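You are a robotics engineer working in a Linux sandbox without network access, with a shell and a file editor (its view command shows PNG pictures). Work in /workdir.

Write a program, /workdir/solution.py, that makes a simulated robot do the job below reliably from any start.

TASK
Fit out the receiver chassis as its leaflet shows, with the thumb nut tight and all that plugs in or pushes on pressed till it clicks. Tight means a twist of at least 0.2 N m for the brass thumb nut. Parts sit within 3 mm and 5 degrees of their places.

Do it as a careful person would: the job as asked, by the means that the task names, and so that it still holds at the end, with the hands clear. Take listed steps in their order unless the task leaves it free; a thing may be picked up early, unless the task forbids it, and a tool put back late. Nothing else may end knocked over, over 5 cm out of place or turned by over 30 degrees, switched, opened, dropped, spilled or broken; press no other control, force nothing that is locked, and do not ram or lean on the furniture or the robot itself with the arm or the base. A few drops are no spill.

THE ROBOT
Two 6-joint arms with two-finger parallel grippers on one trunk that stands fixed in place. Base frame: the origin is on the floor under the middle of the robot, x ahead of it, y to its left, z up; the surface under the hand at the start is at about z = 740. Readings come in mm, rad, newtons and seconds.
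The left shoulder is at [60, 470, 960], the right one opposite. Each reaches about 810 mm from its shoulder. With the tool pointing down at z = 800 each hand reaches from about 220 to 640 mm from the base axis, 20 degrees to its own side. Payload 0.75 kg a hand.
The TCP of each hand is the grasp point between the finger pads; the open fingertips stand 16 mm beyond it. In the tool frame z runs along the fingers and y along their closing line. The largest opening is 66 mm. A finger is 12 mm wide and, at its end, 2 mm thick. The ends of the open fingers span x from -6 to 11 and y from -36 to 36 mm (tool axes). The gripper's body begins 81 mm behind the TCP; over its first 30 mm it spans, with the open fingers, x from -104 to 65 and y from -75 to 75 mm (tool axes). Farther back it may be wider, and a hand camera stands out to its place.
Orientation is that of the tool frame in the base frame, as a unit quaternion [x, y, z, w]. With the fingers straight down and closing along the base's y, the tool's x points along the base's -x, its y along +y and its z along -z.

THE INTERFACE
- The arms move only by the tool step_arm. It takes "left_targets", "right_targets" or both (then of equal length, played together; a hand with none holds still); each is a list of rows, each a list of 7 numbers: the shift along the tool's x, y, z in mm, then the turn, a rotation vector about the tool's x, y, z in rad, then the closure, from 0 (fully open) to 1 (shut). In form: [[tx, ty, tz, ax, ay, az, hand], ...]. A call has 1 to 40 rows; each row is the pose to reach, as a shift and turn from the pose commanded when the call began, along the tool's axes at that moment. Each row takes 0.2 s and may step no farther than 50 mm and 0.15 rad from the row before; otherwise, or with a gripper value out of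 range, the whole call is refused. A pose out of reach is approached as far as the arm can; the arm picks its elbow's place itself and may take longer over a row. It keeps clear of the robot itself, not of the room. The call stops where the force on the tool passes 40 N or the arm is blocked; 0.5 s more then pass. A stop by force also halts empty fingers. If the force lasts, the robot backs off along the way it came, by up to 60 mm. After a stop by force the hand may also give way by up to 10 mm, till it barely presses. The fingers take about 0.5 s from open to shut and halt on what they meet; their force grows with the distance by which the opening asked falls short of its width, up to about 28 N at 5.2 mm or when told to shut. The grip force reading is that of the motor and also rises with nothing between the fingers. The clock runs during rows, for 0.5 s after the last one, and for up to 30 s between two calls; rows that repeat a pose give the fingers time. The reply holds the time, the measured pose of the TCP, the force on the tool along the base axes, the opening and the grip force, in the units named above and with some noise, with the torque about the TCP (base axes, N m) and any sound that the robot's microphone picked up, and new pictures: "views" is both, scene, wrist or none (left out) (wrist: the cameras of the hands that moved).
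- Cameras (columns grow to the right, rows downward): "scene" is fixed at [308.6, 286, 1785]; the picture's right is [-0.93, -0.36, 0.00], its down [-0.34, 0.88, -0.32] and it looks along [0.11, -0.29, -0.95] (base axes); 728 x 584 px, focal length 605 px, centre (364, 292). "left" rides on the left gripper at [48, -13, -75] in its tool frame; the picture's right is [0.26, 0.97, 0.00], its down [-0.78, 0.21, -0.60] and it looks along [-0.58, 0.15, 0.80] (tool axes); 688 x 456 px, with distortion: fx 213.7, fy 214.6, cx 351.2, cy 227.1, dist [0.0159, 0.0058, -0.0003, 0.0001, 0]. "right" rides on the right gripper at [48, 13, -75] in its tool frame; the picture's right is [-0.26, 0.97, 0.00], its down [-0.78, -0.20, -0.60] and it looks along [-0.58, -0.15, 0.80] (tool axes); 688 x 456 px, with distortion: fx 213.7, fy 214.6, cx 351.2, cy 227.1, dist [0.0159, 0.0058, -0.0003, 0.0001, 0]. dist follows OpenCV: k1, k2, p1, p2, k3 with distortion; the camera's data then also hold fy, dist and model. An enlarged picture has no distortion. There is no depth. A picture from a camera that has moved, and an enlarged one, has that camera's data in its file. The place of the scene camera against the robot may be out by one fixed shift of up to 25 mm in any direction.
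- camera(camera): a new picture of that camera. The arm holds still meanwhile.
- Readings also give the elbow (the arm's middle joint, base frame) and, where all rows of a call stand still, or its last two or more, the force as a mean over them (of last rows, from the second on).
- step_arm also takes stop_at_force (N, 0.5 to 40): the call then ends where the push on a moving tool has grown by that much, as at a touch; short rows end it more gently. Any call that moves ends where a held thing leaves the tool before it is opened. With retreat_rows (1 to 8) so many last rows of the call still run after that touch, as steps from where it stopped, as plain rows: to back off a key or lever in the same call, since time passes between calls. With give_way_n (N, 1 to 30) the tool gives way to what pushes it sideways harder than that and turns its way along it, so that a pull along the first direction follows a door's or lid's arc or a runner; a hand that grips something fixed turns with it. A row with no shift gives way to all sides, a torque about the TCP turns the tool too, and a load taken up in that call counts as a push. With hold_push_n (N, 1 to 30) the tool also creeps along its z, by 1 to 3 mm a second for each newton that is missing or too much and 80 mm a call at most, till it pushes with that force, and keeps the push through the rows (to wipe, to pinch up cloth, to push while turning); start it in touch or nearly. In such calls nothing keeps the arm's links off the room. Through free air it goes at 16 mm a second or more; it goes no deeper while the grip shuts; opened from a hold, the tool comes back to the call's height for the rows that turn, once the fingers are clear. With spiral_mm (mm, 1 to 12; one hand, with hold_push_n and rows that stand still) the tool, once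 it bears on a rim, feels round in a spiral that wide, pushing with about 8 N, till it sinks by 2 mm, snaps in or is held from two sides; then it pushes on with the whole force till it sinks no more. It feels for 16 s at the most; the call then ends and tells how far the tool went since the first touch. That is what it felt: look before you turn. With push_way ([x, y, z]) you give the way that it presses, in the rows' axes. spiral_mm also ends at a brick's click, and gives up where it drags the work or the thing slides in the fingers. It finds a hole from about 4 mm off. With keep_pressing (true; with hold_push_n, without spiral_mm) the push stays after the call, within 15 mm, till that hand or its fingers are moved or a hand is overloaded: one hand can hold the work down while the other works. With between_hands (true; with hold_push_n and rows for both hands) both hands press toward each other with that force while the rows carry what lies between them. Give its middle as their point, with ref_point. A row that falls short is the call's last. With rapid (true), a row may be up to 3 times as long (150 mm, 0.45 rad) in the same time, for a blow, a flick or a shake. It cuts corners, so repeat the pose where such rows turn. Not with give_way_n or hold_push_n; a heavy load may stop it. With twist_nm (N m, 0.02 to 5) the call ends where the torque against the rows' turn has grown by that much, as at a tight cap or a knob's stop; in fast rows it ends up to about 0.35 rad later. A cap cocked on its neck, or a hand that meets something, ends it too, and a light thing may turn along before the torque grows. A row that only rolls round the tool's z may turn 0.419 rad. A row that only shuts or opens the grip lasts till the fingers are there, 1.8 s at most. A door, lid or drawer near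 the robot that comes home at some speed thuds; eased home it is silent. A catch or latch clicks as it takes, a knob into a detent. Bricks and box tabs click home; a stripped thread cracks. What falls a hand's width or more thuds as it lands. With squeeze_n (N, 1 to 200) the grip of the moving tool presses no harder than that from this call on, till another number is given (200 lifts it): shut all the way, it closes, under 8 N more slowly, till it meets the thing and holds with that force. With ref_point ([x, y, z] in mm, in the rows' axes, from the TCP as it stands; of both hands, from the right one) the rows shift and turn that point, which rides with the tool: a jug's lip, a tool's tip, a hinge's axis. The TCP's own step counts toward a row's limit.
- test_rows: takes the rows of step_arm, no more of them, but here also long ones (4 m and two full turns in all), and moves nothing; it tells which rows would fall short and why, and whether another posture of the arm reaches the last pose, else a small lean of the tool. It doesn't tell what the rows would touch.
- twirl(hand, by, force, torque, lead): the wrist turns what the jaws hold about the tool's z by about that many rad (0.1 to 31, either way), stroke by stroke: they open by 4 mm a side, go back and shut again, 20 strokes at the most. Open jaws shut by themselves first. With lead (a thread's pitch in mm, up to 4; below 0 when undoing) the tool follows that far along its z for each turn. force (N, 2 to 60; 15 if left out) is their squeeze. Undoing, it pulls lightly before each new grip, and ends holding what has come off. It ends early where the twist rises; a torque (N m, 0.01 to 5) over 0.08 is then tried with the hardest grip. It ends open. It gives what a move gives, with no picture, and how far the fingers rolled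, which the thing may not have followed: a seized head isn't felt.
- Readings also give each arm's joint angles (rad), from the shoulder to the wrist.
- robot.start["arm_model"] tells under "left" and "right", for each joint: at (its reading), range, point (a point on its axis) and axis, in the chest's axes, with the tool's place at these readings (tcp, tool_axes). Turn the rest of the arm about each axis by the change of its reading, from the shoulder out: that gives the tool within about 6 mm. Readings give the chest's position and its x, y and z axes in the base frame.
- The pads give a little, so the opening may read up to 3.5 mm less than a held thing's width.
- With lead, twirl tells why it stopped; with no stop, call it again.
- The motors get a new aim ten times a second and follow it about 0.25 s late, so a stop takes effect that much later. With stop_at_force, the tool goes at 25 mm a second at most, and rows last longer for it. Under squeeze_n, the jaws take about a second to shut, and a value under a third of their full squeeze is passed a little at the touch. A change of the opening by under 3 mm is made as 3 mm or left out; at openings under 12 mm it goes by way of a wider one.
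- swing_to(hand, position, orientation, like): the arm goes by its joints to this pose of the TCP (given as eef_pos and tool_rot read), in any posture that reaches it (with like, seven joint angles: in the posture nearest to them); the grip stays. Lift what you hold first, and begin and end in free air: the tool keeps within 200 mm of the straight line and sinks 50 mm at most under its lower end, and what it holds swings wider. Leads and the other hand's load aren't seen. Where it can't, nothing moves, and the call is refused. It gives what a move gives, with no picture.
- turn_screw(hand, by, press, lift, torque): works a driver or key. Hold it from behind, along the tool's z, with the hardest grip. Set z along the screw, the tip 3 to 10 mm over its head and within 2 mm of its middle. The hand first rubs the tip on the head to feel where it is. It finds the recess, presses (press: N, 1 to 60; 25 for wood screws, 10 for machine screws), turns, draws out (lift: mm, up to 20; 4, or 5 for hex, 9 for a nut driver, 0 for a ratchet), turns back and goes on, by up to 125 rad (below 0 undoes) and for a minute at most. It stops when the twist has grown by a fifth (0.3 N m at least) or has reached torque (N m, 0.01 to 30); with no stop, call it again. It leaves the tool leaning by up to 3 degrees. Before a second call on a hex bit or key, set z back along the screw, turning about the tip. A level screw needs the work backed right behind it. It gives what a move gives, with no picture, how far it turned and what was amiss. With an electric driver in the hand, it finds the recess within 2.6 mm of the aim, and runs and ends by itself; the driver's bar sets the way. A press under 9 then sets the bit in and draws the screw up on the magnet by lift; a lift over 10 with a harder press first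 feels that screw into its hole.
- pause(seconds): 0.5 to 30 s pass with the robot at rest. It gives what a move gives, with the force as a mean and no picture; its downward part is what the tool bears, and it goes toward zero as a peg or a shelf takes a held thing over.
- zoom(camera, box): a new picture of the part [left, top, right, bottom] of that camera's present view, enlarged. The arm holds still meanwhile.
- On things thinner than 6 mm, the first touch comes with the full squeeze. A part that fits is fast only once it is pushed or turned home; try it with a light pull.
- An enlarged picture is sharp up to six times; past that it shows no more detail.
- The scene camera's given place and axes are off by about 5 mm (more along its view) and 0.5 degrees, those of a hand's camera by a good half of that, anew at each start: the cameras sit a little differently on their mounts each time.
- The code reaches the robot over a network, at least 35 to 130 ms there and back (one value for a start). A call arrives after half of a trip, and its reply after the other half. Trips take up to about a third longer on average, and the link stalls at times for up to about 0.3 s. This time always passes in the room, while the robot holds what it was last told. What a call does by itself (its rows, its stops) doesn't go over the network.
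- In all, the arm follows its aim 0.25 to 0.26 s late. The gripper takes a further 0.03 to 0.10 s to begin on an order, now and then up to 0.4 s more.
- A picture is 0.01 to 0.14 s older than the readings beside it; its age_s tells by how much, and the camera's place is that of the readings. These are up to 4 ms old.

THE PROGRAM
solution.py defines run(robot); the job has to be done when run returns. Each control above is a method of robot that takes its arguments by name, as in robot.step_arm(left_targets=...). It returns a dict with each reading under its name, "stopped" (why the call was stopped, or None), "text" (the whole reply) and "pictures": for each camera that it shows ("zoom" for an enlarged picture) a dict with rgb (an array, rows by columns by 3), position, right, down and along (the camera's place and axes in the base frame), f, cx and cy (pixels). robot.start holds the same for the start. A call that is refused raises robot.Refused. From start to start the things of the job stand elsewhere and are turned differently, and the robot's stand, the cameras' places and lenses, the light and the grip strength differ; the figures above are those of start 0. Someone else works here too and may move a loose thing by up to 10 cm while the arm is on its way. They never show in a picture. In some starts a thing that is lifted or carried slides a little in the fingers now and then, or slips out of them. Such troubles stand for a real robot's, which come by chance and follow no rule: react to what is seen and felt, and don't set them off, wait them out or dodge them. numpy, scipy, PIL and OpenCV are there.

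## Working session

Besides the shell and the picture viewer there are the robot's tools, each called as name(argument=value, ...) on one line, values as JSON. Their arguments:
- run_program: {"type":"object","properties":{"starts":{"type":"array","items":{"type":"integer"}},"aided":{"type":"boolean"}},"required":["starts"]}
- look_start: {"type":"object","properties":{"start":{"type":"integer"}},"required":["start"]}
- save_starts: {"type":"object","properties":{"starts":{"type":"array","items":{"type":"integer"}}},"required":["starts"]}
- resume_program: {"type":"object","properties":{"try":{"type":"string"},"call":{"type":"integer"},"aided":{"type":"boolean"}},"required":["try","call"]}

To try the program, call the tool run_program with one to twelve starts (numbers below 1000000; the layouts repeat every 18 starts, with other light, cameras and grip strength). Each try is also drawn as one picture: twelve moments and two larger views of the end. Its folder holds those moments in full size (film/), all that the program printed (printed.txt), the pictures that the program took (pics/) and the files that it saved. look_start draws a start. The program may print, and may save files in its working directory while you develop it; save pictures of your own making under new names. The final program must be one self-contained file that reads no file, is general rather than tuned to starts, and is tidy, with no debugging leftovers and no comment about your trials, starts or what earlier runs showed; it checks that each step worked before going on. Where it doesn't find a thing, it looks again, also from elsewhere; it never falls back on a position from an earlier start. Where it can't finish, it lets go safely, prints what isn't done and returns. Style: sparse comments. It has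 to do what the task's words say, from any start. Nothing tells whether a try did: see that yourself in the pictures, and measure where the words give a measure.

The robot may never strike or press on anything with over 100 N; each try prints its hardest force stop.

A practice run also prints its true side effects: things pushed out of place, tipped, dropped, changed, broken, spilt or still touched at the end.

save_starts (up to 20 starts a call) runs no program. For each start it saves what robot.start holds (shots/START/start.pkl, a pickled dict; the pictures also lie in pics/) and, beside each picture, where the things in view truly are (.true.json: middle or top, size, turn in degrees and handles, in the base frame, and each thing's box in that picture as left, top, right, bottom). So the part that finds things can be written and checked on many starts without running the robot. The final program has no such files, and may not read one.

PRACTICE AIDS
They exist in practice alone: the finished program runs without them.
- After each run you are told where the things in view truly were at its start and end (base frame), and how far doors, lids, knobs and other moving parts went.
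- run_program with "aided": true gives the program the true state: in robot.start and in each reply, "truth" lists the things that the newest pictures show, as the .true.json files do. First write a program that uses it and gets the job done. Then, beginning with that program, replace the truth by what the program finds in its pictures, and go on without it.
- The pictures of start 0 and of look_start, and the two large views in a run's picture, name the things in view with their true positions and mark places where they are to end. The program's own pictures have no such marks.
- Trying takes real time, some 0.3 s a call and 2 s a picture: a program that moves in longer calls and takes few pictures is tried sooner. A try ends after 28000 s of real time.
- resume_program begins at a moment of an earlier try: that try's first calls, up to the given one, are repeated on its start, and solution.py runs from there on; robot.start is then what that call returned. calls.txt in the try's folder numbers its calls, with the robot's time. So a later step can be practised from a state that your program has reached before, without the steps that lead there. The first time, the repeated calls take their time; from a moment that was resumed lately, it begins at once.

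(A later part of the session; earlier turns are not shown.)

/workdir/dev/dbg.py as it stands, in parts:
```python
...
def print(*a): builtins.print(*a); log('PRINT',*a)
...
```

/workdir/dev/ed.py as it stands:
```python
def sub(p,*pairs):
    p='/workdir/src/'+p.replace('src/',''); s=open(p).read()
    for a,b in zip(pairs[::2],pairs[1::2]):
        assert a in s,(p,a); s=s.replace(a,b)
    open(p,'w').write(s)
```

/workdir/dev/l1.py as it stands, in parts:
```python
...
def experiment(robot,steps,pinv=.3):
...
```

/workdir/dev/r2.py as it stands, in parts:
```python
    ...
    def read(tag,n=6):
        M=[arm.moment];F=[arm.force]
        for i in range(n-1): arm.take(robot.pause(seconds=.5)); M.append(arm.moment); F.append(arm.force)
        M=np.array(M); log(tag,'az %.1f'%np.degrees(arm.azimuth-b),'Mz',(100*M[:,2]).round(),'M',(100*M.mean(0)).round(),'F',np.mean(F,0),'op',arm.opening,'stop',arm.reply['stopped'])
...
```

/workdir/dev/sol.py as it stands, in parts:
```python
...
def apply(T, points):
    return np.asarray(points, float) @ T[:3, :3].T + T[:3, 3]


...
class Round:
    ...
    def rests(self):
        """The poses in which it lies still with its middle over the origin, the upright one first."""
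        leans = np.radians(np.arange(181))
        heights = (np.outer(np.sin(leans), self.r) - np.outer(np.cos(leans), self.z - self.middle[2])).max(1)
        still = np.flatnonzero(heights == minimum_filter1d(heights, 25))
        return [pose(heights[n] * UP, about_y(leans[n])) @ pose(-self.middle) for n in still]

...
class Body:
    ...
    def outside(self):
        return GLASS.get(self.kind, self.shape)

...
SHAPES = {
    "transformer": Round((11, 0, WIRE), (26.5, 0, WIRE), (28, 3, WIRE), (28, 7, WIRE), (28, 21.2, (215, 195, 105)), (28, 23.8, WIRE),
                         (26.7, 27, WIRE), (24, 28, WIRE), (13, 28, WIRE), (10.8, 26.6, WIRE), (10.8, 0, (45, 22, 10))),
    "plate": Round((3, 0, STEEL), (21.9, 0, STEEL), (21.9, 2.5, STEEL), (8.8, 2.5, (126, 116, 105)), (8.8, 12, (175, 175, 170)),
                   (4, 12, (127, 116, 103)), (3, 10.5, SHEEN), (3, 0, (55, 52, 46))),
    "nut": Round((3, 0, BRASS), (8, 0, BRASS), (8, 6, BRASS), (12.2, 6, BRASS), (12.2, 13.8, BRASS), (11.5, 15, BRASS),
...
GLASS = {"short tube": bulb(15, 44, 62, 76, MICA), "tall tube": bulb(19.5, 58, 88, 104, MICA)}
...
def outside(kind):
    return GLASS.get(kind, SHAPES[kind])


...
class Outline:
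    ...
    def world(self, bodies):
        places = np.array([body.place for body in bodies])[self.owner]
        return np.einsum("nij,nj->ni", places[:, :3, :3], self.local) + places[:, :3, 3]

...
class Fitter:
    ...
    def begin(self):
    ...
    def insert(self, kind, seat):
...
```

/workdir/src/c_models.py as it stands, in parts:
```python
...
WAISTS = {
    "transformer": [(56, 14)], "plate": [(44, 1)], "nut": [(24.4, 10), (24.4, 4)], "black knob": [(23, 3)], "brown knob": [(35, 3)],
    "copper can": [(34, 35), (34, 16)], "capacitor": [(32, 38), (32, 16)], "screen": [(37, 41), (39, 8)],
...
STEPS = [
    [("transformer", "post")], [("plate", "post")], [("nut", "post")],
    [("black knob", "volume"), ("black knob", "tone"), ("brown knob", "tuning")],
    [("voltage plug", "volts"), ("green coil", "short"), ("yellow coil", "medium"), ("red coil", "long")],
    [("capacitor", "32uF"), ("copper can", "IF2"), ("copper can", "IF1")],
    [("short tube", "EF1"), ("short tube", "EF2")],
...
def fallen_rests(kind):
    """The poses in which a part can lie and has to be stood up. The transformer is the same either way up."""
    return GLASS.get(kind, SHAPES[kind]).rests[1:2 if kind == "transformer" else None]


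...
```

```bash
cd /workdir; cat src/k_job.py
```

```text
# ---------------------------------------------------------------- the job

PARKED = np.array([-1.3, -0.33, 1.9, 0, 1.56, 0])
TRIES = [(0, 0), (0, 0), (-1.1, 0), (1.1, 0), (0, 1.1), (0, -1.1), (0, 0), (-1.5, 1.5), (1.5, -1.5), (1.5, 1.5), (-1.5, -1.5)]
ATTEMPTS = 7
SEATED = np.array([1.5, 1.5, 2, 0.02, 0.02])
BITING, TIGHT, FIRM = 0.14, 0.2, 0.28        # N m on the nut: come down on the plate, tight enough, and aimed at


class Fitter:
    def __init__(self, robot):
        self.robot, self.world = robot, World(robot)
        self.arms = [Arm(robot, side) for side in ("left", "right")]
        self.busy = None

    def begin(self):
        for arm in self.arms:
            arm.mount = find_mount(View(self.robot.start["pictures"][arm.side]), arm.opening, arm.mount)
            arm.drive(list(np.linspace(arm.q, PARKED, 24)[1:]))
        self.world.survey()
        for arm in self.arms:
            self.calibrate(arm)
        self.hunt()

    def calibrate(self, arm):
        """Looks at the chassis in a few postures, which shows how the arm's readings err."""
        self.use(arm)
        for x, y, z, swerve, tilt in ((-100, 90, 180, 0, 0.2), (-50, 30, 160, 0.45, 0.6), (-80, 150, 150, -0.45, 0.35), (-10, 80, 150, 0, 0.75)):
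            point = self.world.chassis[:3, 3] * [1, 0, 1] + [x, y * arm.sign, z]
            self.travel(arm, pose(point, tool_axes(arm.bearing(point) + swerve * arm.sign, tilt)))
            self.world.look(arm)

    def hunt(self):
        """Goes over the table with the hand cameras while parts are missing."""
        world = self.world
        places = world.table_places(2.5)
        for spot in apply(world.chassis, HUNT):
            if not world.missing:
                return
            arm = self.arms[int(spot[1] < 0)]
            target = overlook(arm, spot)
            if target is None:
                continue
            self.use(arm)
            arm.aim_jaws(WIDEST)
            self.travel(arm, target)
            fit = world.look(arm)
            near = places[(np.linalg.norm(places - spot, axis=1) < 150) & fit.view.shows(apply(inverse(fit.camera), places))]
            for part in find_parts(Search(fit.view, fit.camera), near, world.missing, world.others(None), fallen=world.upset):
                part.hidden = True
                world.parts.append(part)

    def use(self, arm):
        if self.busy not in (None, arm):
            self.travel(self.busy, self.busy.tool_at(PARKED), views="none")
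        self.busy = arm

    def travel(self, arm, target, views="wrist"):
        points = hand_points(arm, max(arm.opening, WIDEST * (1 - arm.closure)))
        if arm.held:
            points = np.vstack([points, part_points(arm.held, arm.hold)])
        end = arm.joints_for(target)
        path = None if end is None else route(arm, arm.q, end, points, self.world.obstacles(arm.held))
        if path is None:
            raise Trouble("there is no clear way")
        arm.drive(path[1:], views=views)

    def choose(self, kind, seat):
        """Like parts go to their seats in the same order from left to right."""
        filled = [part.seat for part in self.world.parts if part.kind == kind]
        seats = sorted((s for step in STEPS for k, s in step if k == kind and s not in filled), key=lambda s: SEATS[s][1])
        parts = sorted((part for part in self.world.loose if part.kind == kind), key=lambda part: part.foot[1])
        if not parts:
            raise Trouble(f"the {kind} is nowhere to be seen")
        return parts[min(seats.index(seat), len(parts) - 1)]

    def free_spots(self, part, near):
        spots, room = grid((320, 440), (-240, 240), 20, TABLE), max(50, part.fallen * part.outside.reach + 10)
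        return [spot for spot in sorted(spots, key=lambda spot: norm(spot[:2] - near))
                if gaps(spot[None] + 5 * UP, self.world.obstacles(part), 80)[:-1].min() >= room]

    def plan(self, part, seat):
        """The next move: to the seat, else of a part that is in the way, else to a spot from which one grip does it."""
        if part.fallen:
            return self.plan_righting(part)
        entry, _, home = levels(part.kind)
        target, bodies, rise = self.world.place_of(part.kind, seat), self.world.obstacles(part), entry - home + 18
        direct = moves(self.arms, part, part.foot, target, rise, bodies)
        if direct:
            direct[0].seat = seat
            return direct[0]
        for foot in (part.foot, target):
            if not moves(self.arms, part, foot, foot, 25, bodies):
                return self.make_room(part, foot)
        for spot in self.free_spots(part, (370, 0.3 * target[1]))[::3]:
            relay = moves(self.arms, part, spot, target, rise, bodies) and moves(self.arms, part, part.foot, spot, 25, bodies)
            if relay:
                return relay[0]
        raise Trouble(f"no arm can bring the {part.kind} to its place")

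    def plan_righting(self, part):
        """The move that stands a fallen part up, else one that lays it where the next move can."""
        bodies, spots = self.world.obstacles(part), self.free_spots(part, (360, np.copysign(180, part.foot[1])))

        def righting(source, targets):
            return next(turnovers(self.arms, part, righting_holds(part.kind), source, map(pose, targets), bodies), None)

        def both_costs(relay):
            then = righting(pose(relay.foot, relay.lie), spots[:1])
            return relay.cost + (then.cost if then else 100)

        targets = laid(part.kind, spots[:1] + spots[6::20])
        move = righting(part.place, spots[::5]) or min(
            turnovers(self.arms, part, waist_holds(part.kind), part.place, targets, bodies), key=both_costs, default=None)
        if move is None:
            raise Trouble(f"no hand gets at the fallen {part.kind}")
        return move

    def make_room(self, part, foot):
        """A move that stands aside a loose part which keeps the hands from having this one at foot."""
        world = self.world

        def rank(other):
            return not moves(self.arms, part, foot, foot, 25, [b for b in world.obstacles(part) if b is not other]), norm(other.foot - foot)

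        near = [other for other in world.loose if other is not part and norm((other.foot - foot)[:2]) < 130]
        for other in sorted(near, key=rank):
            if other.fallen:
                return self.plan_righting(other)
            if moves(self.arms, other, other.foot, other.foot, 25, world.obstacles(other)):
                for spot in [spot for spot in self.free_spots(other, other.foot[:2]) if norm(spot - foot) > 160][::3]:
                    aside = moves(self.arms, other, other.foot, spot, 25, world.obstacles(other))
                    if aside:
                        return aside[0]
        if foot[2] < TABLE + 10 and part.worth < 0.8:
            world.lose(part)
        raise Trouble(f"no hand gets at the {part.kind} or its place")

    def sight(self, arm, part):
        """Makes sure that the part is where it was thought to be."""
        before = part.middle
        fit = self.world.look(arm, part, part.on_table(3))
        if fit.support([part]) < 0.2:
            self.world.lose(part)
            raise Trouble(f"the {part.kind} isn't where it was")
        if norm(part.middle - before) > 6:
            raise Trouble(f"the {part.kind} has moved")

    def take(self, part, move):
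        arm, width = move.arm, move.width

        def grip(rise):
            return raised(tool_for(move.hold, part.foot, move.taking, part.axes), rise)

        self.use(arm)
        arm.aim_jaws(width + SPARE)
        rise = hover_rise(part, grip(0))
        self.travel(arm, grip(rise))
        self.sight(arm, part)
        arm.settle(grip(rise), PAD, 2, 5)
        arm.go(grip(4), pitch=6, views="wrist")
        self.sight(arm, part)
        arm.settle(grip(0), PAD, 1.2, 1.5)
        arm.jaws(0)
        if abs(arm.opening - width + 1.5) > 4:
            raise Trouble(f"the {part.kind} isn't in the fingers")
        arm.hold_on(part)
        arm.go(raised(arm.tool, 25), pitch=8, views="wrist")
        self.world.look(arm)

    def bring(self, part, move, clear):
        """Carries the part till its foot is so far above its place."""
        arm = move.arm
        self.travel(arm, self.aim(part, move, clear + 15))
        for height in (clear, None):
            grasp = arm.grasp
            if not self.world.look(arm).good and move.seat:
                raise Trouble("the hand's camera doesn't show what it should")
            if norm(gap(arm.grasp, grasp) * [1, 1, 1, 30, 30, 30]) > 3:
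                self.restance(part, move, clear)
            if height:
                arm.go(self.aim(part, move, height), pitch=5, views="wrist")

    def aim(self, part, move, height=0.0):
        if move.seat:
            move.foot = self.world.place_of(part.kind, move.seat)
        return tool_for(move.arm.hold, move.foot + height * UP, move.setting, move.lie)

    def restance(self, part, move, clear):
        """Chooses the azimuth anew for a part that has slid in the fingers."""
        arm = move.arm
        points = hand_points(arm, move.width + SPARE)
        ways = stances(arm, arm.hold, move.foot, clear + 15, points, self.world.obstacles(part), move.lie)
        if not ways:
            raise Trouble(f"the {part.kind} has slid in the fingers")
        move.setting = min(ways, key=lambda way: way[0] + 3 * abs(way[1] - move.setting))[1]
        arm.go(self.aim(part, move, clear + 5), pitch=5, views="wrist")

    def let_go(self, part, move):
        arm = move.arm
        part.place, part.seat, part.pivot = arm.tool @ arm.hold, move.seat, 0.0
        arm.held = None
        arm.jaws(move.width + SPARE - 2)

    def back_off(self, arm, part, place):
        """Lifts the open hand off the part and looks at it, from the place where it should be."""
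        arm.drive(climb(arm, arm.q, arm.tool[2, 3] + hover_rise(part, arm.tool))[1:], views="wrist")
        part.place = place
        return self.world.look(arm, part, SEATED if part.seat else part.on_table(3))

    def set_down(self, part, move):
        arm = move.arm
        self.bring(part, move, 8)
        if arm.lower(self.aim(part, move), arm.hold[:3, 3], 0, 3) > 4:
            raise Trouble(f"the {part.kind} doesn't come down on the table")
        arm.bear(arm.q, arm.hold[:3, 3], 0)
        self.let_go(part, move)
        self.back_off(arm, part, pose((*part.foot[:2], move.foot[2]), move.lie))
        part.doubt = part.on_table(1)

    def enter(self, part, move):
        """Feels the part into its seat, trying round about where it is held up; tells the tool's pose for it there."""
        arm = move.arm
        entry = levels(part.kind)[0] - levels(part.kind)[2]
        fine = move.seat not in SOCKETS and part.kind != "transformer"
        for offset in TRIES:
            target = nudged(self.aim(part, move), np.r_[offset, 0, 0, 0, 0])
            arm.settle(raised(target, entry + 3), arm.hold[:3, 3], 0.7 if fine else 1.2, 2)
            height = arm.lower(target, arm.hold[:3, 3], entry - 4, 2.5)
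            if part.kind == "nut" and entry - 3 <= height < entry + 2:
                height = self.start_nut(part, move, offset)
            if height < entry - 3:
                return target
            arm.go(raised(arm.tool, 7))
            arm.go(self.aim(part, move, entry + 5), views="wrist")
            self.world.look(arm)
        raise Trouble(f"the {part.kind} doesn't go into its seat")

    def slide_down(self, part, move, target, rest):
        """Lowers the entered part to where it rests, and sets it straight where it jams on the way."""
        arm = move.arm
        for _ in range(3):
            height = arm.lower(target, arm.hold[:3, 3], rest, 4)
            if height < rest + 5 or arm.clicked:
                return
            arm.go(raised(arm.tool, 4), views="wrist")
            self.world.look(arm)
            target = self.aim(part, move)
            arm.settle(raised(target, height + 3), arm.hold[:3, 3], 0.7, 2, tries=3)

    def start_nut(self, part, move, offset):
        """Turns the nut on the stud's end under a light push, so that it drops on; tells how high it stands then."""
        arm = move.arm
        foot = np.r_[move.foot[:2] + offset, (arm.tool @ arm.hold)[2, 3] - 0.5]
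        span = stroke_span(arm, arm.hold, foot, hand_points(arm, arm.opening), self.world.obstacles(part))
        arm.circle(arm.hold, foot, move.setting, min(span, default=move.setting), push=2.0)
        arm.bear(arm.q, arm.hold[:3, 3], 0)
        return (arm.tool @ arm.hold)[2, 3] - move.foot[2]

    def insert(self, kind, seat):
        part = self.choose(kind, seat)
        move = self.plan(part, seat)
        for _ in range(6):
            if not move.seat:
                self.take(move.part, move)
                self.set_down(move.part, move)
                move = self.plan(part, seat)
        if not move.seat:
            raise Trouble(f"no arm can bring the {kind} to its place")
        arm, (entry, rest, home) = move.arm, levels(kind)
        self.take(part, move)
        if kind == "nut":
            span = stroke_span(arm, arm.hold, move.foot + (entry - home) * UP, hand_points(arm, arm.opening), self.world.obstacles(part))
            move.setting = min(max(span, default=move.setting), arm.bearing(move.foot) + 0.6)
        self.bring(part, move, entry - home + 4)
        target = self.enter(part, move)
        arm.clicked = False
        if kind != "nut":
            self.slide_down(part, move, target, rest - home + (seat != "post"))
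        if seat != "post":
            arm.press(arm.hold[:3, 3], move.foot[2] - 3, 25)
        if kind != "nut" and not arm.clicked and (arm.tool @ arm.hold)[2, 3] > move.foot[2] + 5:
            raise Trouble(f"the {kind} sticks on its way down")
        self.let_go(part, move)
        part.home = arm.clicked or (seat == "post" and kind != "nut")
        return part

    def press_on_top(self, part):
        """Presses a part home with the fingertips on its top."""
        opening = 24 if part.kind == "screen" else 8
        foot, bodies = self.world.place_of(part.kind, part.seat), self.world.obstacles(part)
        holds = [hold_at(tilt, part.outside.height, TIP) for tilt in np.radians(np.arange(15, 61, 5))]
        ways = [(cost + 3 * np.arccos(-hold[2, 2]), azimuth, hold, arm) for arm in self.arms for hold in holds
                for cost, azimuth in stances(arm, hold, foot, 20, hand_points(arm, opening), bodies)[:1]]
        if not ways:
            raise Trouble(f"no arm reaches the top of the {part.kind}")
        _, azimuth, hold, arm = min(ways, key=lambda way: way[0])
        self.use(arm)
        arm.aim_jaws(opening)
        self.travel(arm, tool_for(hold, foot + 16 * UP, azimuth))
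        self.world.look(arm, part, SEATED)
        target = tool_for(hold, np.r_[part.foot[:2], foot[2]], azimuth)
        arm.settle(raised(target, 9), TIP, 1.2, 3)
        arm.clicked = False
        arm.lower(target, TIP, 0, 3)
        arm.press(TIP, foot[2] + part.outside.height - 7, 32)
        part.home = arm.clicked
        self.check(arm, part)

    def check(self, arm, part):
        """Backs off and makes sure that the part stands in its seat."""
        fit = self.back_off(arm, part, pose(self.world.place_of(part.kind, part.seat)))
        place = pose(self.world.place_of(part.kind, part.seat))
        miss = gap(part.place, place)
        part.place, part.doubt = place, standing(1) if part.seat == "post" else None
        if not part.home and fit.support([part]) < 0.25:
            self.world.lose(part)
            raise Trouble(f"the {part.kind} isn't in its seat")
        if part.seat == "post" and (fit.support([part]) < 0.3 or norm(miss[:3]) > 4):
            self.world.lose(part)
            raise Trouble(f"the {part.kind} doesn't lie on its post")

    def tighten(self, part):
        """Runs the nut down in long strokes round the post, then draws it tight."""
        world, opening = self.world, GRIPS["nut"][0] + SPARE
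        holds = [hold_for(tilt, -2) @ pose((-1, 0, 0)) for tilt in np.radians([35, 40, 30, 45, 25, 50, 55])]
        ways = [(stroke_span(arm, hold, world.place_of("nut", "post"), hand_points(arm, opening), world.obstacles(part)), hold, arm)
                for arm in self.arms for hold in holds]
        span, hold, arm = max(ways, key=lambda way: len(way[0]))
        if len(span) < 3:
            raise Trouble("no arm can turn the nut")
        first, last = max(span), min(span)
        self.use(arm)
        arm.aim_jaws(opening)
        if norm(apply(arm.tool, PAD) - part.foot) > 20:
            self.travel(arm, tool_for(hold, part.foot + 30 * UP, first))
            world.look(arm, part, SEATED)
        best, origin = 0.0, world.place_of("nut", "post")
        for _ in range(int(60 / (first - last))):
            height = self.round_nut(arm, part, hold, first)
            if height > 0.2:
                grasp, loose = self.pinch_nut(arm, part), height > 5.5
                dragged = (part.foot - origin) * [1, 1, 0]       # the strokes lean against any creep of the chassis
                free = arm.circle(grasp, part.foot - dragged / max(4, norm(dragged) / 1.5), first, last, push=1.5 * loose, twist_nm=0.13)
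                if loose:
                    arm.bear(arm.q, PAD, 0)
                arm.jaws(opening)
            if height <= 0.2 or not (free or height > 3):
                best = self.draw_tight(arm, part, hold, np.arange(first, max(last, first - 1.1), -0.06))
                if best > BITING:
                    break
        part.home = best > BITING
        self.check(arm, part)
        if not part.home:
            raise Trouble("the nut doesn't come tight")
        if best < TIGHT:
            print(f"The fingers slip on the nut at {best:.2f} N m: it may not be tight enough.")

    def round_nut(self, arm, part, hold, azimuth):
        """Sets the open fingers round the nut; tells how far that has still to go down."""
        arm.circle(hold, part.foot + UP, arm.azimuth, azimuth, pitch=0.12, views="wrist")
        part.place = pose(np.r_[self.world.place_of("nut", "post")[:2], part.foot[2]])
        fit = self.world.look(arm, part, np.array([0.2, 0.2, 1, 0.003, 0.003]))
        if not fit.good or fit.support([part]) < 0.3:
            raise Trouble("the nut isn't to be seen on its post")
        home = self.world.place_of("nut", "post")
        part.place = pose(np.r_[home[:2], part.foot[2]])
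        arm.settle(tool_for(hold, part.foot, azimuth), PAD, 1.2, 2)
        return part.foot[2] - home[2]

    def pinch_nut(self, arm, part):
        arm.jaws(0)
        if abs(arm.opening - GRIPS["nut"][0] + 1.5) > 4:
            raise Trouble("the nut isn't in the fingers")
        return pinched(inverse(arm.tool) @ part.place)

    def draw_tight(self, arm, part, hold, azimuths):
        """Short strokes, each in a fresh grip; tells the most torque beyond what the empty hand shows on the same way."""
        steps = list(zip(azimuths, azimuths[1:]))
        self.round_nut(arm, part, hold, azimuths[0])
        idle, peaks = gaussian_filter1d([arm.twist(hold, part.foot, *step) for step in steps], 2), []
        for begin in list(range(0, len(steps) - 2, 6)) * 6:
            self.round_nut(arm, part, hold, azimuths[begin])
            grasp = self.pinch_nut(arm, part)
            torques = [arm.twist(grasp, part.foot, *step) for step in steps[begin:begin + 6]] - idle[begin:begin + 6]
            peaks.append(max(torques[1:] + torques[:-1]) / 2)
            arm.jaws(GRIPS["nut"][0] + SPARE)
            biting = sum(peak > BITING for peak in peaks)
            if (max(peaks) >= FIRM and biting >= 2) or biting >= 6 or (len(peaks) >= 6 and not biting):
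                break
        return max(peaks)

    def fit(self, kind, seat):
        part = next((part for part in self.world.parts if (part.kind, part.seat) == (kind, seat)), None)
        if part is None:
            part = self.insert(kind, seat)
            if kind != "nut":
                self.check(self.busy, part)
        if kind == "nut" and not part.home:
            self.tighten(part)
        elif not part.home:
            self.press_on_top(part)
        if not part.home:
            raise Trouble(f"the {kind} doesn't click")

    def clear(self):
        """Stands anything held on the table and takes the hand away."""
        arm = self.busy
        if arm is None:
            return
        part = arm.held
        if part and arm.opening < 8:
            arm.held = None
            self.world.parts.remove(part)
        elif part:
            points, spots = hand_points(arm, arm.opening + SPARE), self.free_spots(part, (370, 0.5 * arm.tool[1, 3]))
            for place in [pose(spot) for spot in spots] + laid(part.kind, spots[::10]):
                ways = stances(arm, arm.hold, place[:3, 3], 25, points, self.world.obstacles(part), place[:3, :3])
                if ways:
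                    self.set_down(part, Move(0, arm, part, arm.opening + 1.5, arm.hold, None, ways[0][1], place[:3, 3], place[:3, :3]))
                    break
        elif arm.closure == 1:
            arm.jaws(arm.opening + SPARE)
        arm.drive(climb(arm, arm.q, 940)[1:])
        self.use(None)

    def persist(self, kind, seat):
        for attempt in range(ATTEMPTS):
            try:
                if attempt:
                    self.clear()
                    self.world.survey()
                    self.hunt()
                return self.fit(kind, seat)
            except Trouble as trouble:
                print(f"{kind}: {trouble}")
                self.world.upset = True
        raise Trouble(f"the {kind} can't be fitted")


def run(robot):
    fitter = Fitter(robot)
    undone = [job for step in STEPS for job in step]
    try:
        fitter.begin()
        while undone:
            fitter.persist(*undone[0])
            undone.pop(0)
    except (Trouble, robot.Refused) as trouble:
        print(f"Stopped: {trouble}. Not done:", ", ".join(f"{kind} ({seat})" for kind, seat in undone))
    try:
        fitter.clear()
    except (Trouble, robot.Refused) as trouble:
        print(f"The hand isn't clear: {trouble}.")
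```

```bash
cd /workdir; cat dev/xl.py; echo ------; diff dev/xl.py dev/l1.py; echo ------; cat dev/t_right.py; echo -----; cat dev/t_lie.py; echo -----; cat dev/t_scene.py; echo ----; cat dev/x.sh dev/dbg.py; cat dev/off.py
```

```text
# experiment helpers: lay parts down at random
def spots_for(J,part,rng):
    w=J.world; P=w.table_places(15); P=P[(P[:,0]>330)&(P[:,0]<740)&(P[:,1]>-310)&(P[:,1]<370)]; rng.shuffle(P)
    return [p for p in P[:300] if gaps(p[None]+5*UP,w.obstacles(part),90)[:-1].min()>=part.outside.reach+8][:12]
def topple(J,part,rng,invert=False,drop=8):
    w=J.world; spots=spots_for(J,part,rng)
    if invert: targets=[pose(s)@outside(part.kind).rests[-1] for s in spots]; holds=waist_holds(part.kind)
    else:
        targets=laid(part.kind,spots); targets=[targets[i] for i in rng.permutation(len(targets))[:30]]; holds=righting_holds(part.kind)
    m=next(turnovers(J.arms,part,holds,part.place,[raised(T,drop) for T in targets],w.obstacles(part)),None)
    if m is None: log('NOTOPPLE',part.kind); return False
    J.take(part,m); J.travel(m.arm,J.aim(part,m,10)); m.arm.go(J.aim(part,m,0)); J.let_go(part,m)
    J.back_off(m.arm,part,pose((*part.foot[:2],m.foot[2]-drop),m.lie))
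    log('LAID',part.kind,part.middle,part.axes[:,2].round(1)); return True
def _tighten(J,part): part.home=True; J.check(J.busy,part)
def experiment(robot,steps,pinv=.3):
    rng=np.random.default_rng(int(abs(robot.start['left_eef_pos'][0])*10))
    Fitter.tighten=_tighten
    J=Fitter(robot); J.begin()
    for step in steps:
        for kind in dict.fromkeys(k for k,_ in step):
            for part in [p for p in J.world.loose if p.kind==kind and kind!='plate']:
                try:
                    if topple(J,part,rng,drop=3) and outside(kind).rests[-1][2,2]<-.9 and kind!='transformer' and rng.random()<pinv: topple(J,part,rng,True,2)
                except Trouble as e: log('TOPPLE TROUBLE',e); J.clear()
        J.clear(); J.world.survey(); J.hunt(); checkpoint(J)
        for job in step:
            try: J.persist(*job)
            except Trouble as e: print('FAILED',job,e); J.clear()
    J.clear()
------
31a32,33
> 
> def main(robot): experiment(robot,[[("black knob","volume"),("green coil","short"),("red tube","ECH3")]],0)
------
import sys,time; sys.path.insert(0,'/workdir/dev')
from off import *
def show(m): return f'{m.arm.side[0]}{np.degrees(np.arctan2(-m.hold[0,2],-m.hold[2,2])):.0f}/{m.cost:.0f}'
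def chain(J,part):
    s=''; t=time.process_time()
    for k in range(5):
        if not part.fallen: break
        try: m=J.plan_righting(part)
        except Trouble as e: s+=' FAIL'; break
        part.place=pose(m.foot,m.lie); s+=f' {show(m)}->{part.middle[:2].round()} y{np.degrees(np.arctan2(m.lie[1,2],m.lie[0,2])):.0f}'
    return s+' %.0fs'%(time.process_time()-t)
if __name__=='__main__':
  J=load('033_start35',800); w=J.world; w.parts=[p for p in w.parts if p.seat]
  for kind,spot,yaw,r in (('red tube',(818,277),-5,1),('brown knob',(418,-240),-164,1),('black knob',(418,-240),30,1),('black knob',(600,-240),30,2),('nut',(500,300),30,3),('nut',(500,300),30,1),('plate',(500,300),30,1),('red coil',(600,300),90,1),('red coil',(600,300),90,2),('screen',(700,-280),100,1),('screen',(700,-280),0,1)):
    part=Body(kind,SHAPES[kind],pose((*spot,TABLE),about_z(np.radians(yaw)))@outside(kind).rests[r]); print(kind,spot,yaw,r,chain(J,part),flush=True)
-----
# replay survey k of a run (zooms), with the world of checkpoint cp: t_lie.py RUN cp k
import sys,glob,time; sys.path.insert(0,'/workdir/dev')
from mfit import *
from off import load
import sol
num=lambda f:int(f.split('/')[-1].split('_')[0])
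class R:
    def __init__(s,run,k): s.z=sorted(glob.glob(run+'/pics/*_zoom.png'),key=num)[9*k:]; s.s=[f for f in sorted(glob.glob(run+'/pics/*_scene.png'),key=num) if num(f)<=num(s.z[0])][-1]
    def camera(s,**k): return dict(pictures=dict(scene=loadpic(s.s)))
    def zoom(s,**k): return dict(pictures=dict(zoom=loadpic(s.z.pop(0))))
S=[]; fp=sol.find_parts
def f2(search,*a): S.append(search); return fp(search,*a)
sol.find_parts=f2
def desc(p): return f'{p.kind} w{p.worth:.2f} s{p.why[0]:.2f} c{p.why[1]:.2f} {p.middle.round()} lean {np.degrees(np.arccos(p.axes[2,2])):.0f} yaw {np.degrees(np.arctan2(p.axes[1,2],p.axes[0,2])):.0f}'
if __name__=='__main__':
    J=load(sys.argv[1],int(sys.argv[2])); w=J.world; w.robot=R('/workdir/runs/'+sys.argv[1],int(sys.argv[3])); t=time.process_time()
    w.parts=[p for p in w.parts if p.seat]
    w.survey(); print('cpu',time.process_time()-t,'missing',w.missing)
    for p in w.loose: print(desc(p))
    print('-- others')
    for p in sorted(S[-1].all,key=lambda p:-p.worth):
        if p.fallen and p not in w.parts and p.worth>.55: print(desc(p))
    im,px=draw(S[-1].view,w.scene_camera,w.loose,sc=1)
    ims=[]
    for p in [p for p in w.loose if p.fallen]:
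        c=S[-1].view.pixels(apply(inverse(w.scene_camera),p.middle)).astype(int)
        for I in (np.clip(S[-1].view.rgb*1.3,0,255).astype(np.uint8),im): ims.append(cv2.resize(I[max(c[1]-90,0):,max(c[0]-90,0):][:180,:180],None,fx=1.5,fy=1.5,interpolation=cv2.INTER_CUBIC))
    from mont import mont
    if ims: mont(ims,'/workdir/pics/m.png',6,1,1,False)
-----
import sys; sys.path.insert(0,'/workdir/dev')
from mfit import *
import time, sol
NAMES={'ring transformer':'transformer','clamping plate':'plate','brass thumb nut':'nut','small black knob':'black knob','brown tuning knob':'brown knob','cream voltage plug':'voltage plug','red coil':'red coil','yellow coil':'yellow coil','green coil':'green coil','copper coil can':'copper can','big blue capacitor':'capacitor','short clear tube':'short tube','silver screening can':'screen'}
def survey(n,k=3):
    c=mosaic(glob.glob(f'/workdir/runs/00[567]_start{n}')[0])
    if k!=6: c=dict(c,rgb=cv2.resize(c['rgb'],None,fx=k/6,fy=k/6,interpolation=cv2.INTER_AREA),f=c['f']*k/6,cx=c['cx']*k/6,cy=c['cy']*k/6)
    return mview(c)
def rigid(A,B):
    a,b=A.mean(0),B.mean(0); u,_,v=np.linalg.svd((B-b).T@(A-a)); return (A-a)@(u@v).T+b
if __name__=='__main__':
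  for n in map(int,sys.argv[1:]):
    v=survey(n); t=time.time(); sol.scene_view=lambda r: v
    keep=[]; fp=sol.find_parts
    def spyfp(S,*a): keep.append(S); return fp(S,*a)
    sol.find_parts=spyfp
    W=World(None); W.survey(); sol.find_parts=fp; found=W.parts; offers=keep[0].offers; ch=W.chassis
    T=truth(n); A=[];Bt=[]
    for t_ in T:
        if t_['name'] not in NAMES: continue
        c=[b for b in found if b.kind==NAMES[t_['name']]]
        b=min(c,key=lambda b:norm(b.foot[:2]-t_['centre'][:2])) if c else None
        if b is None or norm(b.foot[:2]-t_['centre'][:2])>40: print('  MISS',t_['name'],t_['centre'],b and (b.foot.round(),b.worth))
        else: A.append(b.foot[:2]);Bt.append(t_['centre'][:2])
    e=np.linalg.norm(rigid(np.array(A),np.array(Bt))-Bt,axis=1)
    low=sorted(found,key=lambda b:b.worth)[:3]
    fl=[o for o in offers if all(norm(o.foot-b.foot)>22 for b in found)]; fl=sorted(fl,key=lambda o:-o.worth)[:2]
    f=lambda L:' '.join('%s %.2f(%.2f,%.2f)'%(b.kind,b.worth,*b.why) for b in L)
    print(n,ch[:2,3].round(),np.degrees(turn_of(ch[:3,:3])[2]).round(1),len(found),'err %.1f %.1f'%(e.mean(),e.max()),'t %.0f'%(time.time()-t),f(low),'| false',f(fl))
    pickle.dump((W.scene_camera,ch,[(b.kind,b.foot) for b in found]),open(f'/workdir/dev/scene{n}.pkl','wb'))
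----
cd /workdir; cat src/*.py > dev/sol.py; cat src/*.py dev/dbg.py dev/$1.py > solution.py; python3 -c "import ast;ast.parse(open('solution.py').read())"

# ---- development only
import pickle, time, os, sys, glob, types, builtins
sys.path.insert(0,'/workdir/dev')
np.set_printoptions(precision=1,suppress=True,linewidth=220,floatmode='maxprec')
LOGF=open('log.txt','w'); CALLS=[]; LOOKS=[]; MOVES=[]; VERB=False
def log(*a):
    builtins.print(f'[{len(CALLS)}]',*a,file=LOGF,flush=True)
def print(*a): builtins.print(*a); log('PRINT',*a)
class Spy:
    def __init__(s,robot): s.r=robot; s.start=robot.start; s.Refused=robot.Refused
    def __getattr__(s,name):
        f=getattr(s.r,name)
        def call(**kw):
            try: r=f(**kw)
            except s.r.Refused as e:
                log('REFUSED',name,e); raise
            CALLS.append((name,kw,{k:v for k,v in r.items() if k!='pictures'}))
            extra=[l for l in r['text'].split('\n') if l.strip() and not l.startswith(('t:','left_','right_','chest','left joints','right joints'))]
            if name not in('zoom','camera') and (r['stopped'] or [l for l in extra if 'picture' not in l.lower()]): log('  *','|'.join(extra)[:160])
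            return r
        return call
_look=World.look
def look(self,arm,watch=None,doubt=None,**kw):
    t0=arm.tool; h0=arm.grasp; p0=watch and watch.place; c0=self.chassis
    fit=_look(self,arm,watch,doubt,**kw)
    d=gap(arm.tool,t0)
    s=f'look {arm.side[0]} ov {fit.support(self.others(arm.held)):.2f} ch {fit.support(self.aboard):.2f}/{fit.count(self.aboard)} d {norm(d[:3]):.1f} {norm(d[3:])*1e3:.0f}'
    if self.chassis is not c0: s+=f' CHASSIS {gap(self.chassis,c0)[[0,1,5]]*[1,1,1e3]}'
    if arm.held:
        p=arm.held; g=gap(inverse(h0)@arm.hold@pose((0,0,p.pivot)),pose((0,0,p.pivot))); s+=f' | held {fit.support([p]):.2f}/{fit.count([p])} {g[:3]} {(g[3:5]*1e3).round()}'+(' REHOLD' if arm.grasp is not h0 else '')
    if watch: s+=f' | {watch.kind} {fit.support([watch]):.2f}/{fit.count([watch])} d {gap(watch.place,p0)[:3]}'
    low=[f'{p.kind} {fit.support([p]):.2f}/{fit.count([p])}' for p in self.loose if p is not watch and p is not arm.held and fit.count([p])>30 and fit.support([p])<.25]
    if low: s+=' LOW '+','.join(low)
    log(s)
    LOOKS.append(dict(call=len(CALLS),pic=max(glob.glob(f'pics/*_{arm.side}.png'),key=lambda f:int(f[5:].split('_')[0]),default=None),side=arm.side,camera=fit.camera,mount=arm.mount,opening=arm.opening,bodies=[(b.kind,b.place.copy()) for b in self.parts],held=arm.held and self.parts.index(arm.held),watch=watch and self.parts.index(watch),good=fit.good,chassis=self.chassis,tool=arm.tool,
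      sup=[(b.kind,b.seat,fit.support([b]),fit.count([b]),norm(b.foot-fit.camera[:3,3])) for b in self.parts]))
    return fit
World.look=look
def st(A,tag=''):
    T=A.tool
    s=f'{tag} F {A.force} op {A.opening:.1f}'
    if A.held: P=T@A.hold; s+=f' foot {P[:3,3]} lean {(P[:2,2]*1e3).round()}'
    else: s+=f' tcp {T[:3,3]}'
    log(s)
def spy(cls,name,f,before=None):
    old=getattr(cls,name)
    def new(self,*a,**k):
        if before: before(self,*a,**k)
        n=len(CALLS); r=old(self,*a,**k)
        if f: f(self,r,len(CALLS)-n,*a,**k)
        return r
    setattr(cls,name,new)
def miss(A,T,p): return apply(A.tool,p)-apply(T,p)
spy(Arm,'settle',lambda A,r,n,T,p,*a,**k: log('  settle',n,miss(A,T,p)))
spy(Arm,'bear',lambda A,r,n,q,p,f,*a,**k: st(A,f'  bear {f}'))
spy(Arm,'jaws',lambda A,r,n,*a,**k: st(A,'  jaws'))
spy(Arm,'lower',lambda A,r,n,T,p,e,s: log(f'  lower ({e:.1f}) n {n}',miss(A,T,p),A.force))
spy(Arm,'nudge',lambda A,r,n,*a,**k: VERB and st(A,'    nudge'))
spy(Fitter,'take',None,lambda J,p,m: log('=====',p.kind,m.seat,m.arm.side,'t%.0f %+.0f %+.0f c%.0f'%(np.degrees(np.arctan2(-m.hold[0,2],-m.hold[2,2])),np.degrees(m.taking-m.arm.bearing(p.foot)),np.degrees(m.setting-m.arm.bearing(m.foot)),m.cost),p.foot,m.foot,'' if m.lie is None else f'axis {p.axes[:,2]} -> {m.lie[:,2]}'))
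TQ=[]
spy(Arm,'twist',lambda A,r,n,*a: TQ.append('%d'%(100*r)))
def _tq(tag):
    if TQ: log('  TORQUE',' '.join(TQ)); TQ.clear()
spy(Fitter,'round_nut',lambda J,r,n,*a: log('  h %.1f'%r),lambda J,*a: _tq(''))
spy(Fitter,'draw_tight',lambda J,r,n,*a: (_tq(''),log('TIGHT %.2f'%r,n,'grip',max(c[2].get('left_grasp_force',0) for c in CALLS[-n:]))))
spy(Fitter,'start_nut',lambda J,r,n,*a: log('STARTNUT %.1f'%r))
spy(Fitter,'press_on_top',None,lambda J,p: log('TOPPRESS',p.kind))
spy(Fitter,'begin',lambda J,r,n: checkpoint(J))
spy(Fitter,'fit',lambda J,r,n,k,s: (log('DONE',k,s,n),checkpoint(J)))
def _sv(W,r,n): log('SURVEY',W.chassis[:2,3],'%.3f'%np.arctan2(W.chassis[1,0],W.chassis[0,0]),'missing',W.missing,'weak',[(p.kind,round(float(p.worth),2),p.middle.round().tolist(),p.axes[:,2].round(1).tolist()) for p in W.loose if p.worth<.7 or p.fallen])
spy(World,'survey',_sv)
spy(Fitter,'hunt',lambda J,r,n: n and log('HUNT',n,'missing',J.world.missing,[(p.kind,round(p.worth,2),p.foot[:2].round().tolist()) for p in J.world.loose if p.hidden]))
_send=Arm.send
def send(A,cmds,*a,**k):
    T0=A.tool; r=_send(A,cmds,*a,**k); f=sys._getframe(1); names=[]
    while f: names.append(f.f_code.co_name); f=f.f_back
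    if 'lower' in names and A.held: MOVES.append(('nudge' in names,(A.tool@A.hold-T0@A.hold)[:3,3],(A.tool@A.hold)[:3,3],A.held.kind,A.force))
    return r
Arm.send=send
_run=run
def run(robot):
    try: (main if 'main' in globals() else _run)(Spy(robot))
    finally:
        log('END t',[c[2].get('t') for c in CALLS if c[2].get('t')][-1:],'cpu %.0f'%time.process_time())
        pickle.dump((CALLS,LOOKS),open('log.pkl','wb')); pickle.dump(MOVES,open('moves.pkl','wb'))
def _mod():
    m=types.ModuleType(__name__); m.__dict__.update(globals()); sys.modules[__name__]=m
def checkpoint(state):
    _mod(); names={id(v):k for k,v in SHAPES.items()}
    class P(pickle.Pickler):
        def persistent_id(s,o):
            if isinstance(o,Spy): return 'robot'
            if isinstance(o,Round) and id(o) in names: return names[id(o)]
            if isinstance(o,dict) and 'pictures' in o and 'text' in o: return 'reply'
    with open(f'cp_{len(CALLS)}.pkl','wb') as f: P(f).dump(state)
def restore(robot,run,call):
    _mod()
    class U(pickle.Unpickler):
        def persistent_load(s,k): return robot if k=='robot' else robot.start if k=='reply' else SHAPES[k]
    CALLS.extend([('none',{},{})]*call)
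    return U(open(f'/workdir/runs/{run}/cp_{call}.pkl','rb')).load()
def carry_on(J,most=99):
    for job in [j for s in STEPS for j in s if not any((p.kind,p.seat)==j and p.home for p in J.world.parts)][:most]: J.persist(*job)
    J.clear()
# offline: load a checkpoint with a dummy robot
import sys,pickle,types,os
sys.path.insert(0,'/workdir/dev')
os.environ.setdefault('OMP_NUM_THREADS','1')
import sol
from sol import *
np.set_printoptions(precision=1,suppress=True,linewidth=220,floatmode='maxprec')
def load(run,call):
    import glob
    class U(pickle.Unpickler):
        def find_class(s,m,n):
            return getattr(sol,n) if hasattr(sol,n) and not m.startswith(('numpy','scipy')) else super().find_class(m,n)
        def persistent_load(s,k): return None if k in('robot','reply') else SHAPES[k]
    return U(open(glob.glob(f'/workdir/runs/{run}*/cp_{call}.pkl')[0],'rb')).load()
```

```bash
cd /workdir; cat dev/sm.sh dev/lr.sh dev/t_all.sh dev/q3.py; ls runs | tail -30; df -h . | tail -1; du -sh runs
```

```text
# summary of runs NNN*
for d in /workdir/runs/$1*; do echo "#### $d"; sed 's/  */ /g; s/\[ /[/g; s/ \]/]/g' $d/log.txt | grep "PRINT\|STARTNUT\|CHASSIS\|TOPPRESS\|SURVEY\|HUNT\|TIGHT\|TORQUE\|END\|stopped\|REFUSED\|thud\|crack\|SLID" | cut -c1-${2:-170}; echo "snaps $(grep -c 'heard: snap' $d/log.txt) done $(grep -c DONE $d/log.txt)"; grep -A12 Traceback $d/printed.txt | tail -5; done
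# lr.sh RUNDIR from to
sed 's/  */ /g; s/\[ /[/g; s/ \]/]/g' /workdir/runs/$1/log.txt | awk -F'[][]' -v a=$2 -v b=$3 '$2>=a && $2<=b' | cut -c1-${4:-190}
cd /workdir; sh dev/build.sh; export OMP_NUM_THREADS=1 OPENBLAS_NUM_THREADS=1; (python3 dev/t_scene.py 0 1 2 3 4 5 6 7 8 > /tmp/o1 2>&1 & python3 dev/t_scene.py 9 10 11 12 13 14 15 16 17 > /tmp/o2 2>&1; wait); cat /tmp/o1 /tmp/o2
import sys,glob; sys.path.insert(0,'/workdir/dev')
from off import *
for run in sorted(glob.glob('/workdir/runs/'+sys.argv[1]+'*')):
    C,L=pickle.load(open(run+'/log.pkl','rb'))
    for n,(name,kw,r) in enumerate(C):
        if r.get('stopped') and 'left the tool' in r['stopped']:
            side='left' if 'left_targets' in kw else 'right'; rows=np.array(kw[side+'_targets']); p=C[n-1][2]; 
            j=max(i for i in range(n) if C[i][0]=='step_arm' and C[i][2][side+'_opening']>C[i+1][2].get(side+'_opening',99)+5) 
            print(run[-7:],n+1,'since grip',n-j-1,r['stopped'][:22],'rows',len(rows),'len',np.linalg.norm(rows[:,:3],axis=1)[[0,-1]],'from',np.array(p[side+'_eef_pos']),'to',np.array(r[side+'_eef_pos']),'op',p[side+'_opening'],r[side+'_opening'],'dt %.1f'%(r['t']-p['t']))
030_start0
031_start19
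031_start25
031_start26
031_start31
032_start20
032_start21
032_start22
032_start23
032_start24
032_start27
032_start28
032_start29
032_start30
032_start32
032_start33
032_start34
033_start35
033_start36
033_start37
033_start38
033_start39
033_start40
033_start43
033_start44
033_start45
033_start48
033_start49
033_start50
034_start0
/dev/vda        252G  5.9G   76G   8% /
4.4G	runs
```

```bash
cd /workdir; cat dev/ed.py; python3 - <<'E'
import sys; sys.path.insert(0,'dev')
from ed import sub
sub('dev/xl.py',"outside(part.kind).rests","part.outside.rests","outside(kind).rests","part.outside.rests","J=Fitter(robot); J.begin()","J=Fitter(robot); J.begin(); J.world.upset=True")
sub('dev/t_right.py',"@outside(kind).rests[r]","@GLASS.get(kind,SHAPES[kind]).rests[r]")
sub('dev/t_lie.py',"w.parts=[p for p in w.parts if p.seat]","w.parts=[p for p in w.parts if p.seat]; w.upset=True")
sub('dev/t_scene.py',"keep[0].offers","keep[0].all")
E
cat src/*.py > dev/sol.py; cd dev; python3 - <<'E'
from off import *
for k in SHAPES:
    print(k,[ (int(round(np.degrees(np.arccos(r[2,2])))), round(apply(r,GLASS.get(k,SHAPES[k]).middle)[2],1)) for r in GLASS.get(k,SHAPES[k]).rests])
E
python3 q3.py 033; python3 q3.py 032
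```

```text
def sub(p,*pairs):
    p='/workdir/src/'+p.replace('src/',''); s=open(p).read()
    for a,b in zip(pairs[::2],pairs[1::2]):
        assert a in s,(p,a); s=s.replace(a,b)
    open(p,'w').write(s)
transformer [(0, np.float64(14.0)), (90, np.float64(28.0)), (180, np.float64(14.0))]
plate [(0, np.float64(6.0)), (180, np.float64(6.0))]
nut [(0, np.float64(7.5)), (55, np.float64(10.9)), (90, np.float64(12.2)), (180, np.float64(7.5))]
black knob [(0, np.float64(9.0)), (99, np.float64(10.8)), (180, np.float64(9.0))]
brown knob [(0, np.float64(9.0)), (99, np.float64(16.8)), (180, np.float64(9.0))]
voltage plug [(0, np.float64(17.9)), (90, np.float64(14.8)), (180, np.float64(17.9))]
red coil [(0, np.float64(29.0)), (94, np.float64(14.2)), (180, np.float64(29.0))]
yellow coil [(0, np.float64(29.0)), (94, np.float64(14.2)), (180, np.float64(29.0))]
green coil [(0, np.float64(29.0)), (94, np.float64(14.2)), (180, np.float64(29.0))]
copper can [(0, np.float64(35.0)), (90, np.float64(16.8)), (180, np.float64(35.0))]
capacitor [(0, np.float64(38.0)), (90, np.float64(15.7)), (180, np.float64(38.0))]
short tube [(0, np.float64(38.0)), (90, np.float64(15.0))]
tall tube [(0, np.float64(52.0)), (84, np.float64(18.9))]
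screen [(0, np.float64(41.2)), (91, np.float64(19.3)), (180, np.float64(41.2))]
red tube [(0, np.float64(42.0)), (88, np.float64(16.1))]
yellow tube [(0, np.float64(46.0)), (86, np.float64(17.1))]
start35 813 since grip 0 stopped in row 4 (left rows 22 len [ 21.1 281. ] from [749.3 287.7 856.4] to [751.1 284.6 933.9] op 21.0 0.0 dt 2.4
start38 774 since grip 0 stopped in row 5 (righ rows 5 len [23.6 42.4] from [ 691.2 -142.   836.6] to [ 689.  -141.3  855.5] op 21.3 0.0 dt 1.6
start39 753 since grip 0 stopped in row 5 (righ rows 5 len [27.5 46. ] from [ 646.9 -199.4  829. ] to [ 646.  -199.8  849.3] op 21.5 0.0 dt 1.5
start40 415 since grip 0 stopped in row 9 (left rows 15 len [ 10.7 176.1] from [ 340.8 -172.6  778.2] to [ 418.1 -134.9  838.8] op 30.6 0.0 dt 2.9
start44 69 since grip 0 stopped in row 5 (left rows 5 len [20.  38.3] from [514.9 120.5 761.2] to [513.3 120.2 784.9] op 23.7 0.0 dt 2.3
start45 467 since grip 0 stopped in row 5 (left rows 40 len [ 19.2 298. ] from [576.5 236.7 833.7] to [578.5 236.4 921. ] op 30.7 0.0 dt 2.9
start48 612 since grip 0 stopped in row 5 (righ rows 5 len [11.7 30.4] from [ 630.9 -309.4  817.4] to [ 630.1 -308.8  841.7] op 21.0 0.0 dt 1.5
start49 71 since grip 0 stopped in row 8 (left rows 35 len [ 20.  309.8] from [384.5 325.3 788.7] to [389.4 324.6 880.3] op 16.7 0.0 dt 2.7Traceback (most recent call last):
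  File "<stdin>", line 3, in <module>
  File "/workdir/dev/ed.py", line 2, in sub
    p='/workdir/src/'+p.replace('src/',''); s=open(p).read()
                                              ~~~~^^^
FileNotFoundError: [Errno 2] No such file or directory: '/workdir/src/dev/xl.py'
Traceback (most recent call last):
  File "/workdir/dev/q3.py", line 4, in <module>
    C,L=pickle.load(open(run+'/log.pkl','rb'))
                    ~~~~^^^^^^^^^^^^^^^^^^^^^
FileNotFoundError: [Errno 2] No such file or directory: '/workdir/runs/032_start27/log.pkl'
```

```bash
cd /workdir; cat > dev/ed.py <<'E'
def sub(p,*pairs):
    p='/workdir/'+(p if p.startswith(('dev/','src/')) else 'src/'+p); s=open(p).read()
    for a,b in zip(pairs[::2],pairs[1::2]):
        assert a in s,(p,a); s=s.replace(a,b)
    open(p,'w').write(s)
E
python3 - <<'E'
import sys; sys.path.insert(0,'dev')
from ed import sub
sub('dev/xl.py',"outside(part.kind).rests","part.outside.rests","outside(kind).rests","part.outside.rests","J=Fitter(robot); J.begin()","J=Fitter(robot); J.begin(); J.world.upset=True")
sub('dev/t_right.py',"@outside(kind).rests[r]","@GLASS.get(kind,SHAPES[kind]).rests[r]")
sub('dev/t_lie.py',"w.parts=[p for p in w.parts if p.seat]","w.parts=[p for p in w.parts if p.seat]; w.upset=True")
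sub('dev/t_scene.py',"keep[0].offers","keep[0].all")
sub('c_models.py','''    """The poses in which a part can lie and has to be stood up. The transformer is the same either way up."""
    return GLASS.get(kind, SHAPES[kind]).rests[1:2 if kind == "transformer" else None]''','''    """The poses from which a part can be stood up. The transformer is the same either way up, and the plate can't be turned over."""
    return GLASS.get(kind, SHAPES[kind]).rests[1:-1 if kind in ("transformer", "plate") else None]''',
'''"transformer": [(56, 14)], "plate": [(44, 1)], "nut"''','''"transformer": [(56, 14)], "nut"''')
E
cp dev/xl.py dev/l1.py; cat >> dev/l1.py <<'E'

def main(robot):
    n=int(abs(robot.start['left_eef_pos'][0])*10)
    experiment(robot,STEPS,.3)
E
sh dev/x.sh l1; grep -n "def experiment" -A16 solution.py | head -30
```

```text
2061:def experiment(robot,steps,pinv=.3):
2062-    rng=np.random.default_rng(int(abs(robot.start['left_eef_pos'][0])*10))
2063-    Fitter.tighten=_tighten
2064-    J=Fitter(robot); J.begin(); J.world.upset=True
2065-    for step in steps:
2066-        for kind in dict.fromkeys(k for k,_ in step):
2067-            for part in [p for p in J.world.loose if p.kind==kind and kind!='plate']:
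2068-                try:
2069-                    if topple(J,part,rng,drop=3) and part.outside.rests[-1][2,2]<-.9 and kind!='transformer' and rng.random()<pinv: topple(J,part,rng,True,2)
2070-                except Trouble as e: log('TOPPLE TROUBLE',e); J.clear()
2071-        J.clear(); J.world.survey(); J.hunt(); checkpoint(J)
2072-        for job in step:
2073-            try: J.persist(*job)
2074-            except Trouble as e: print('FAILED',job,e); J.clear()
2075-    J.clear()
2076-
2077-def main(robot):
```

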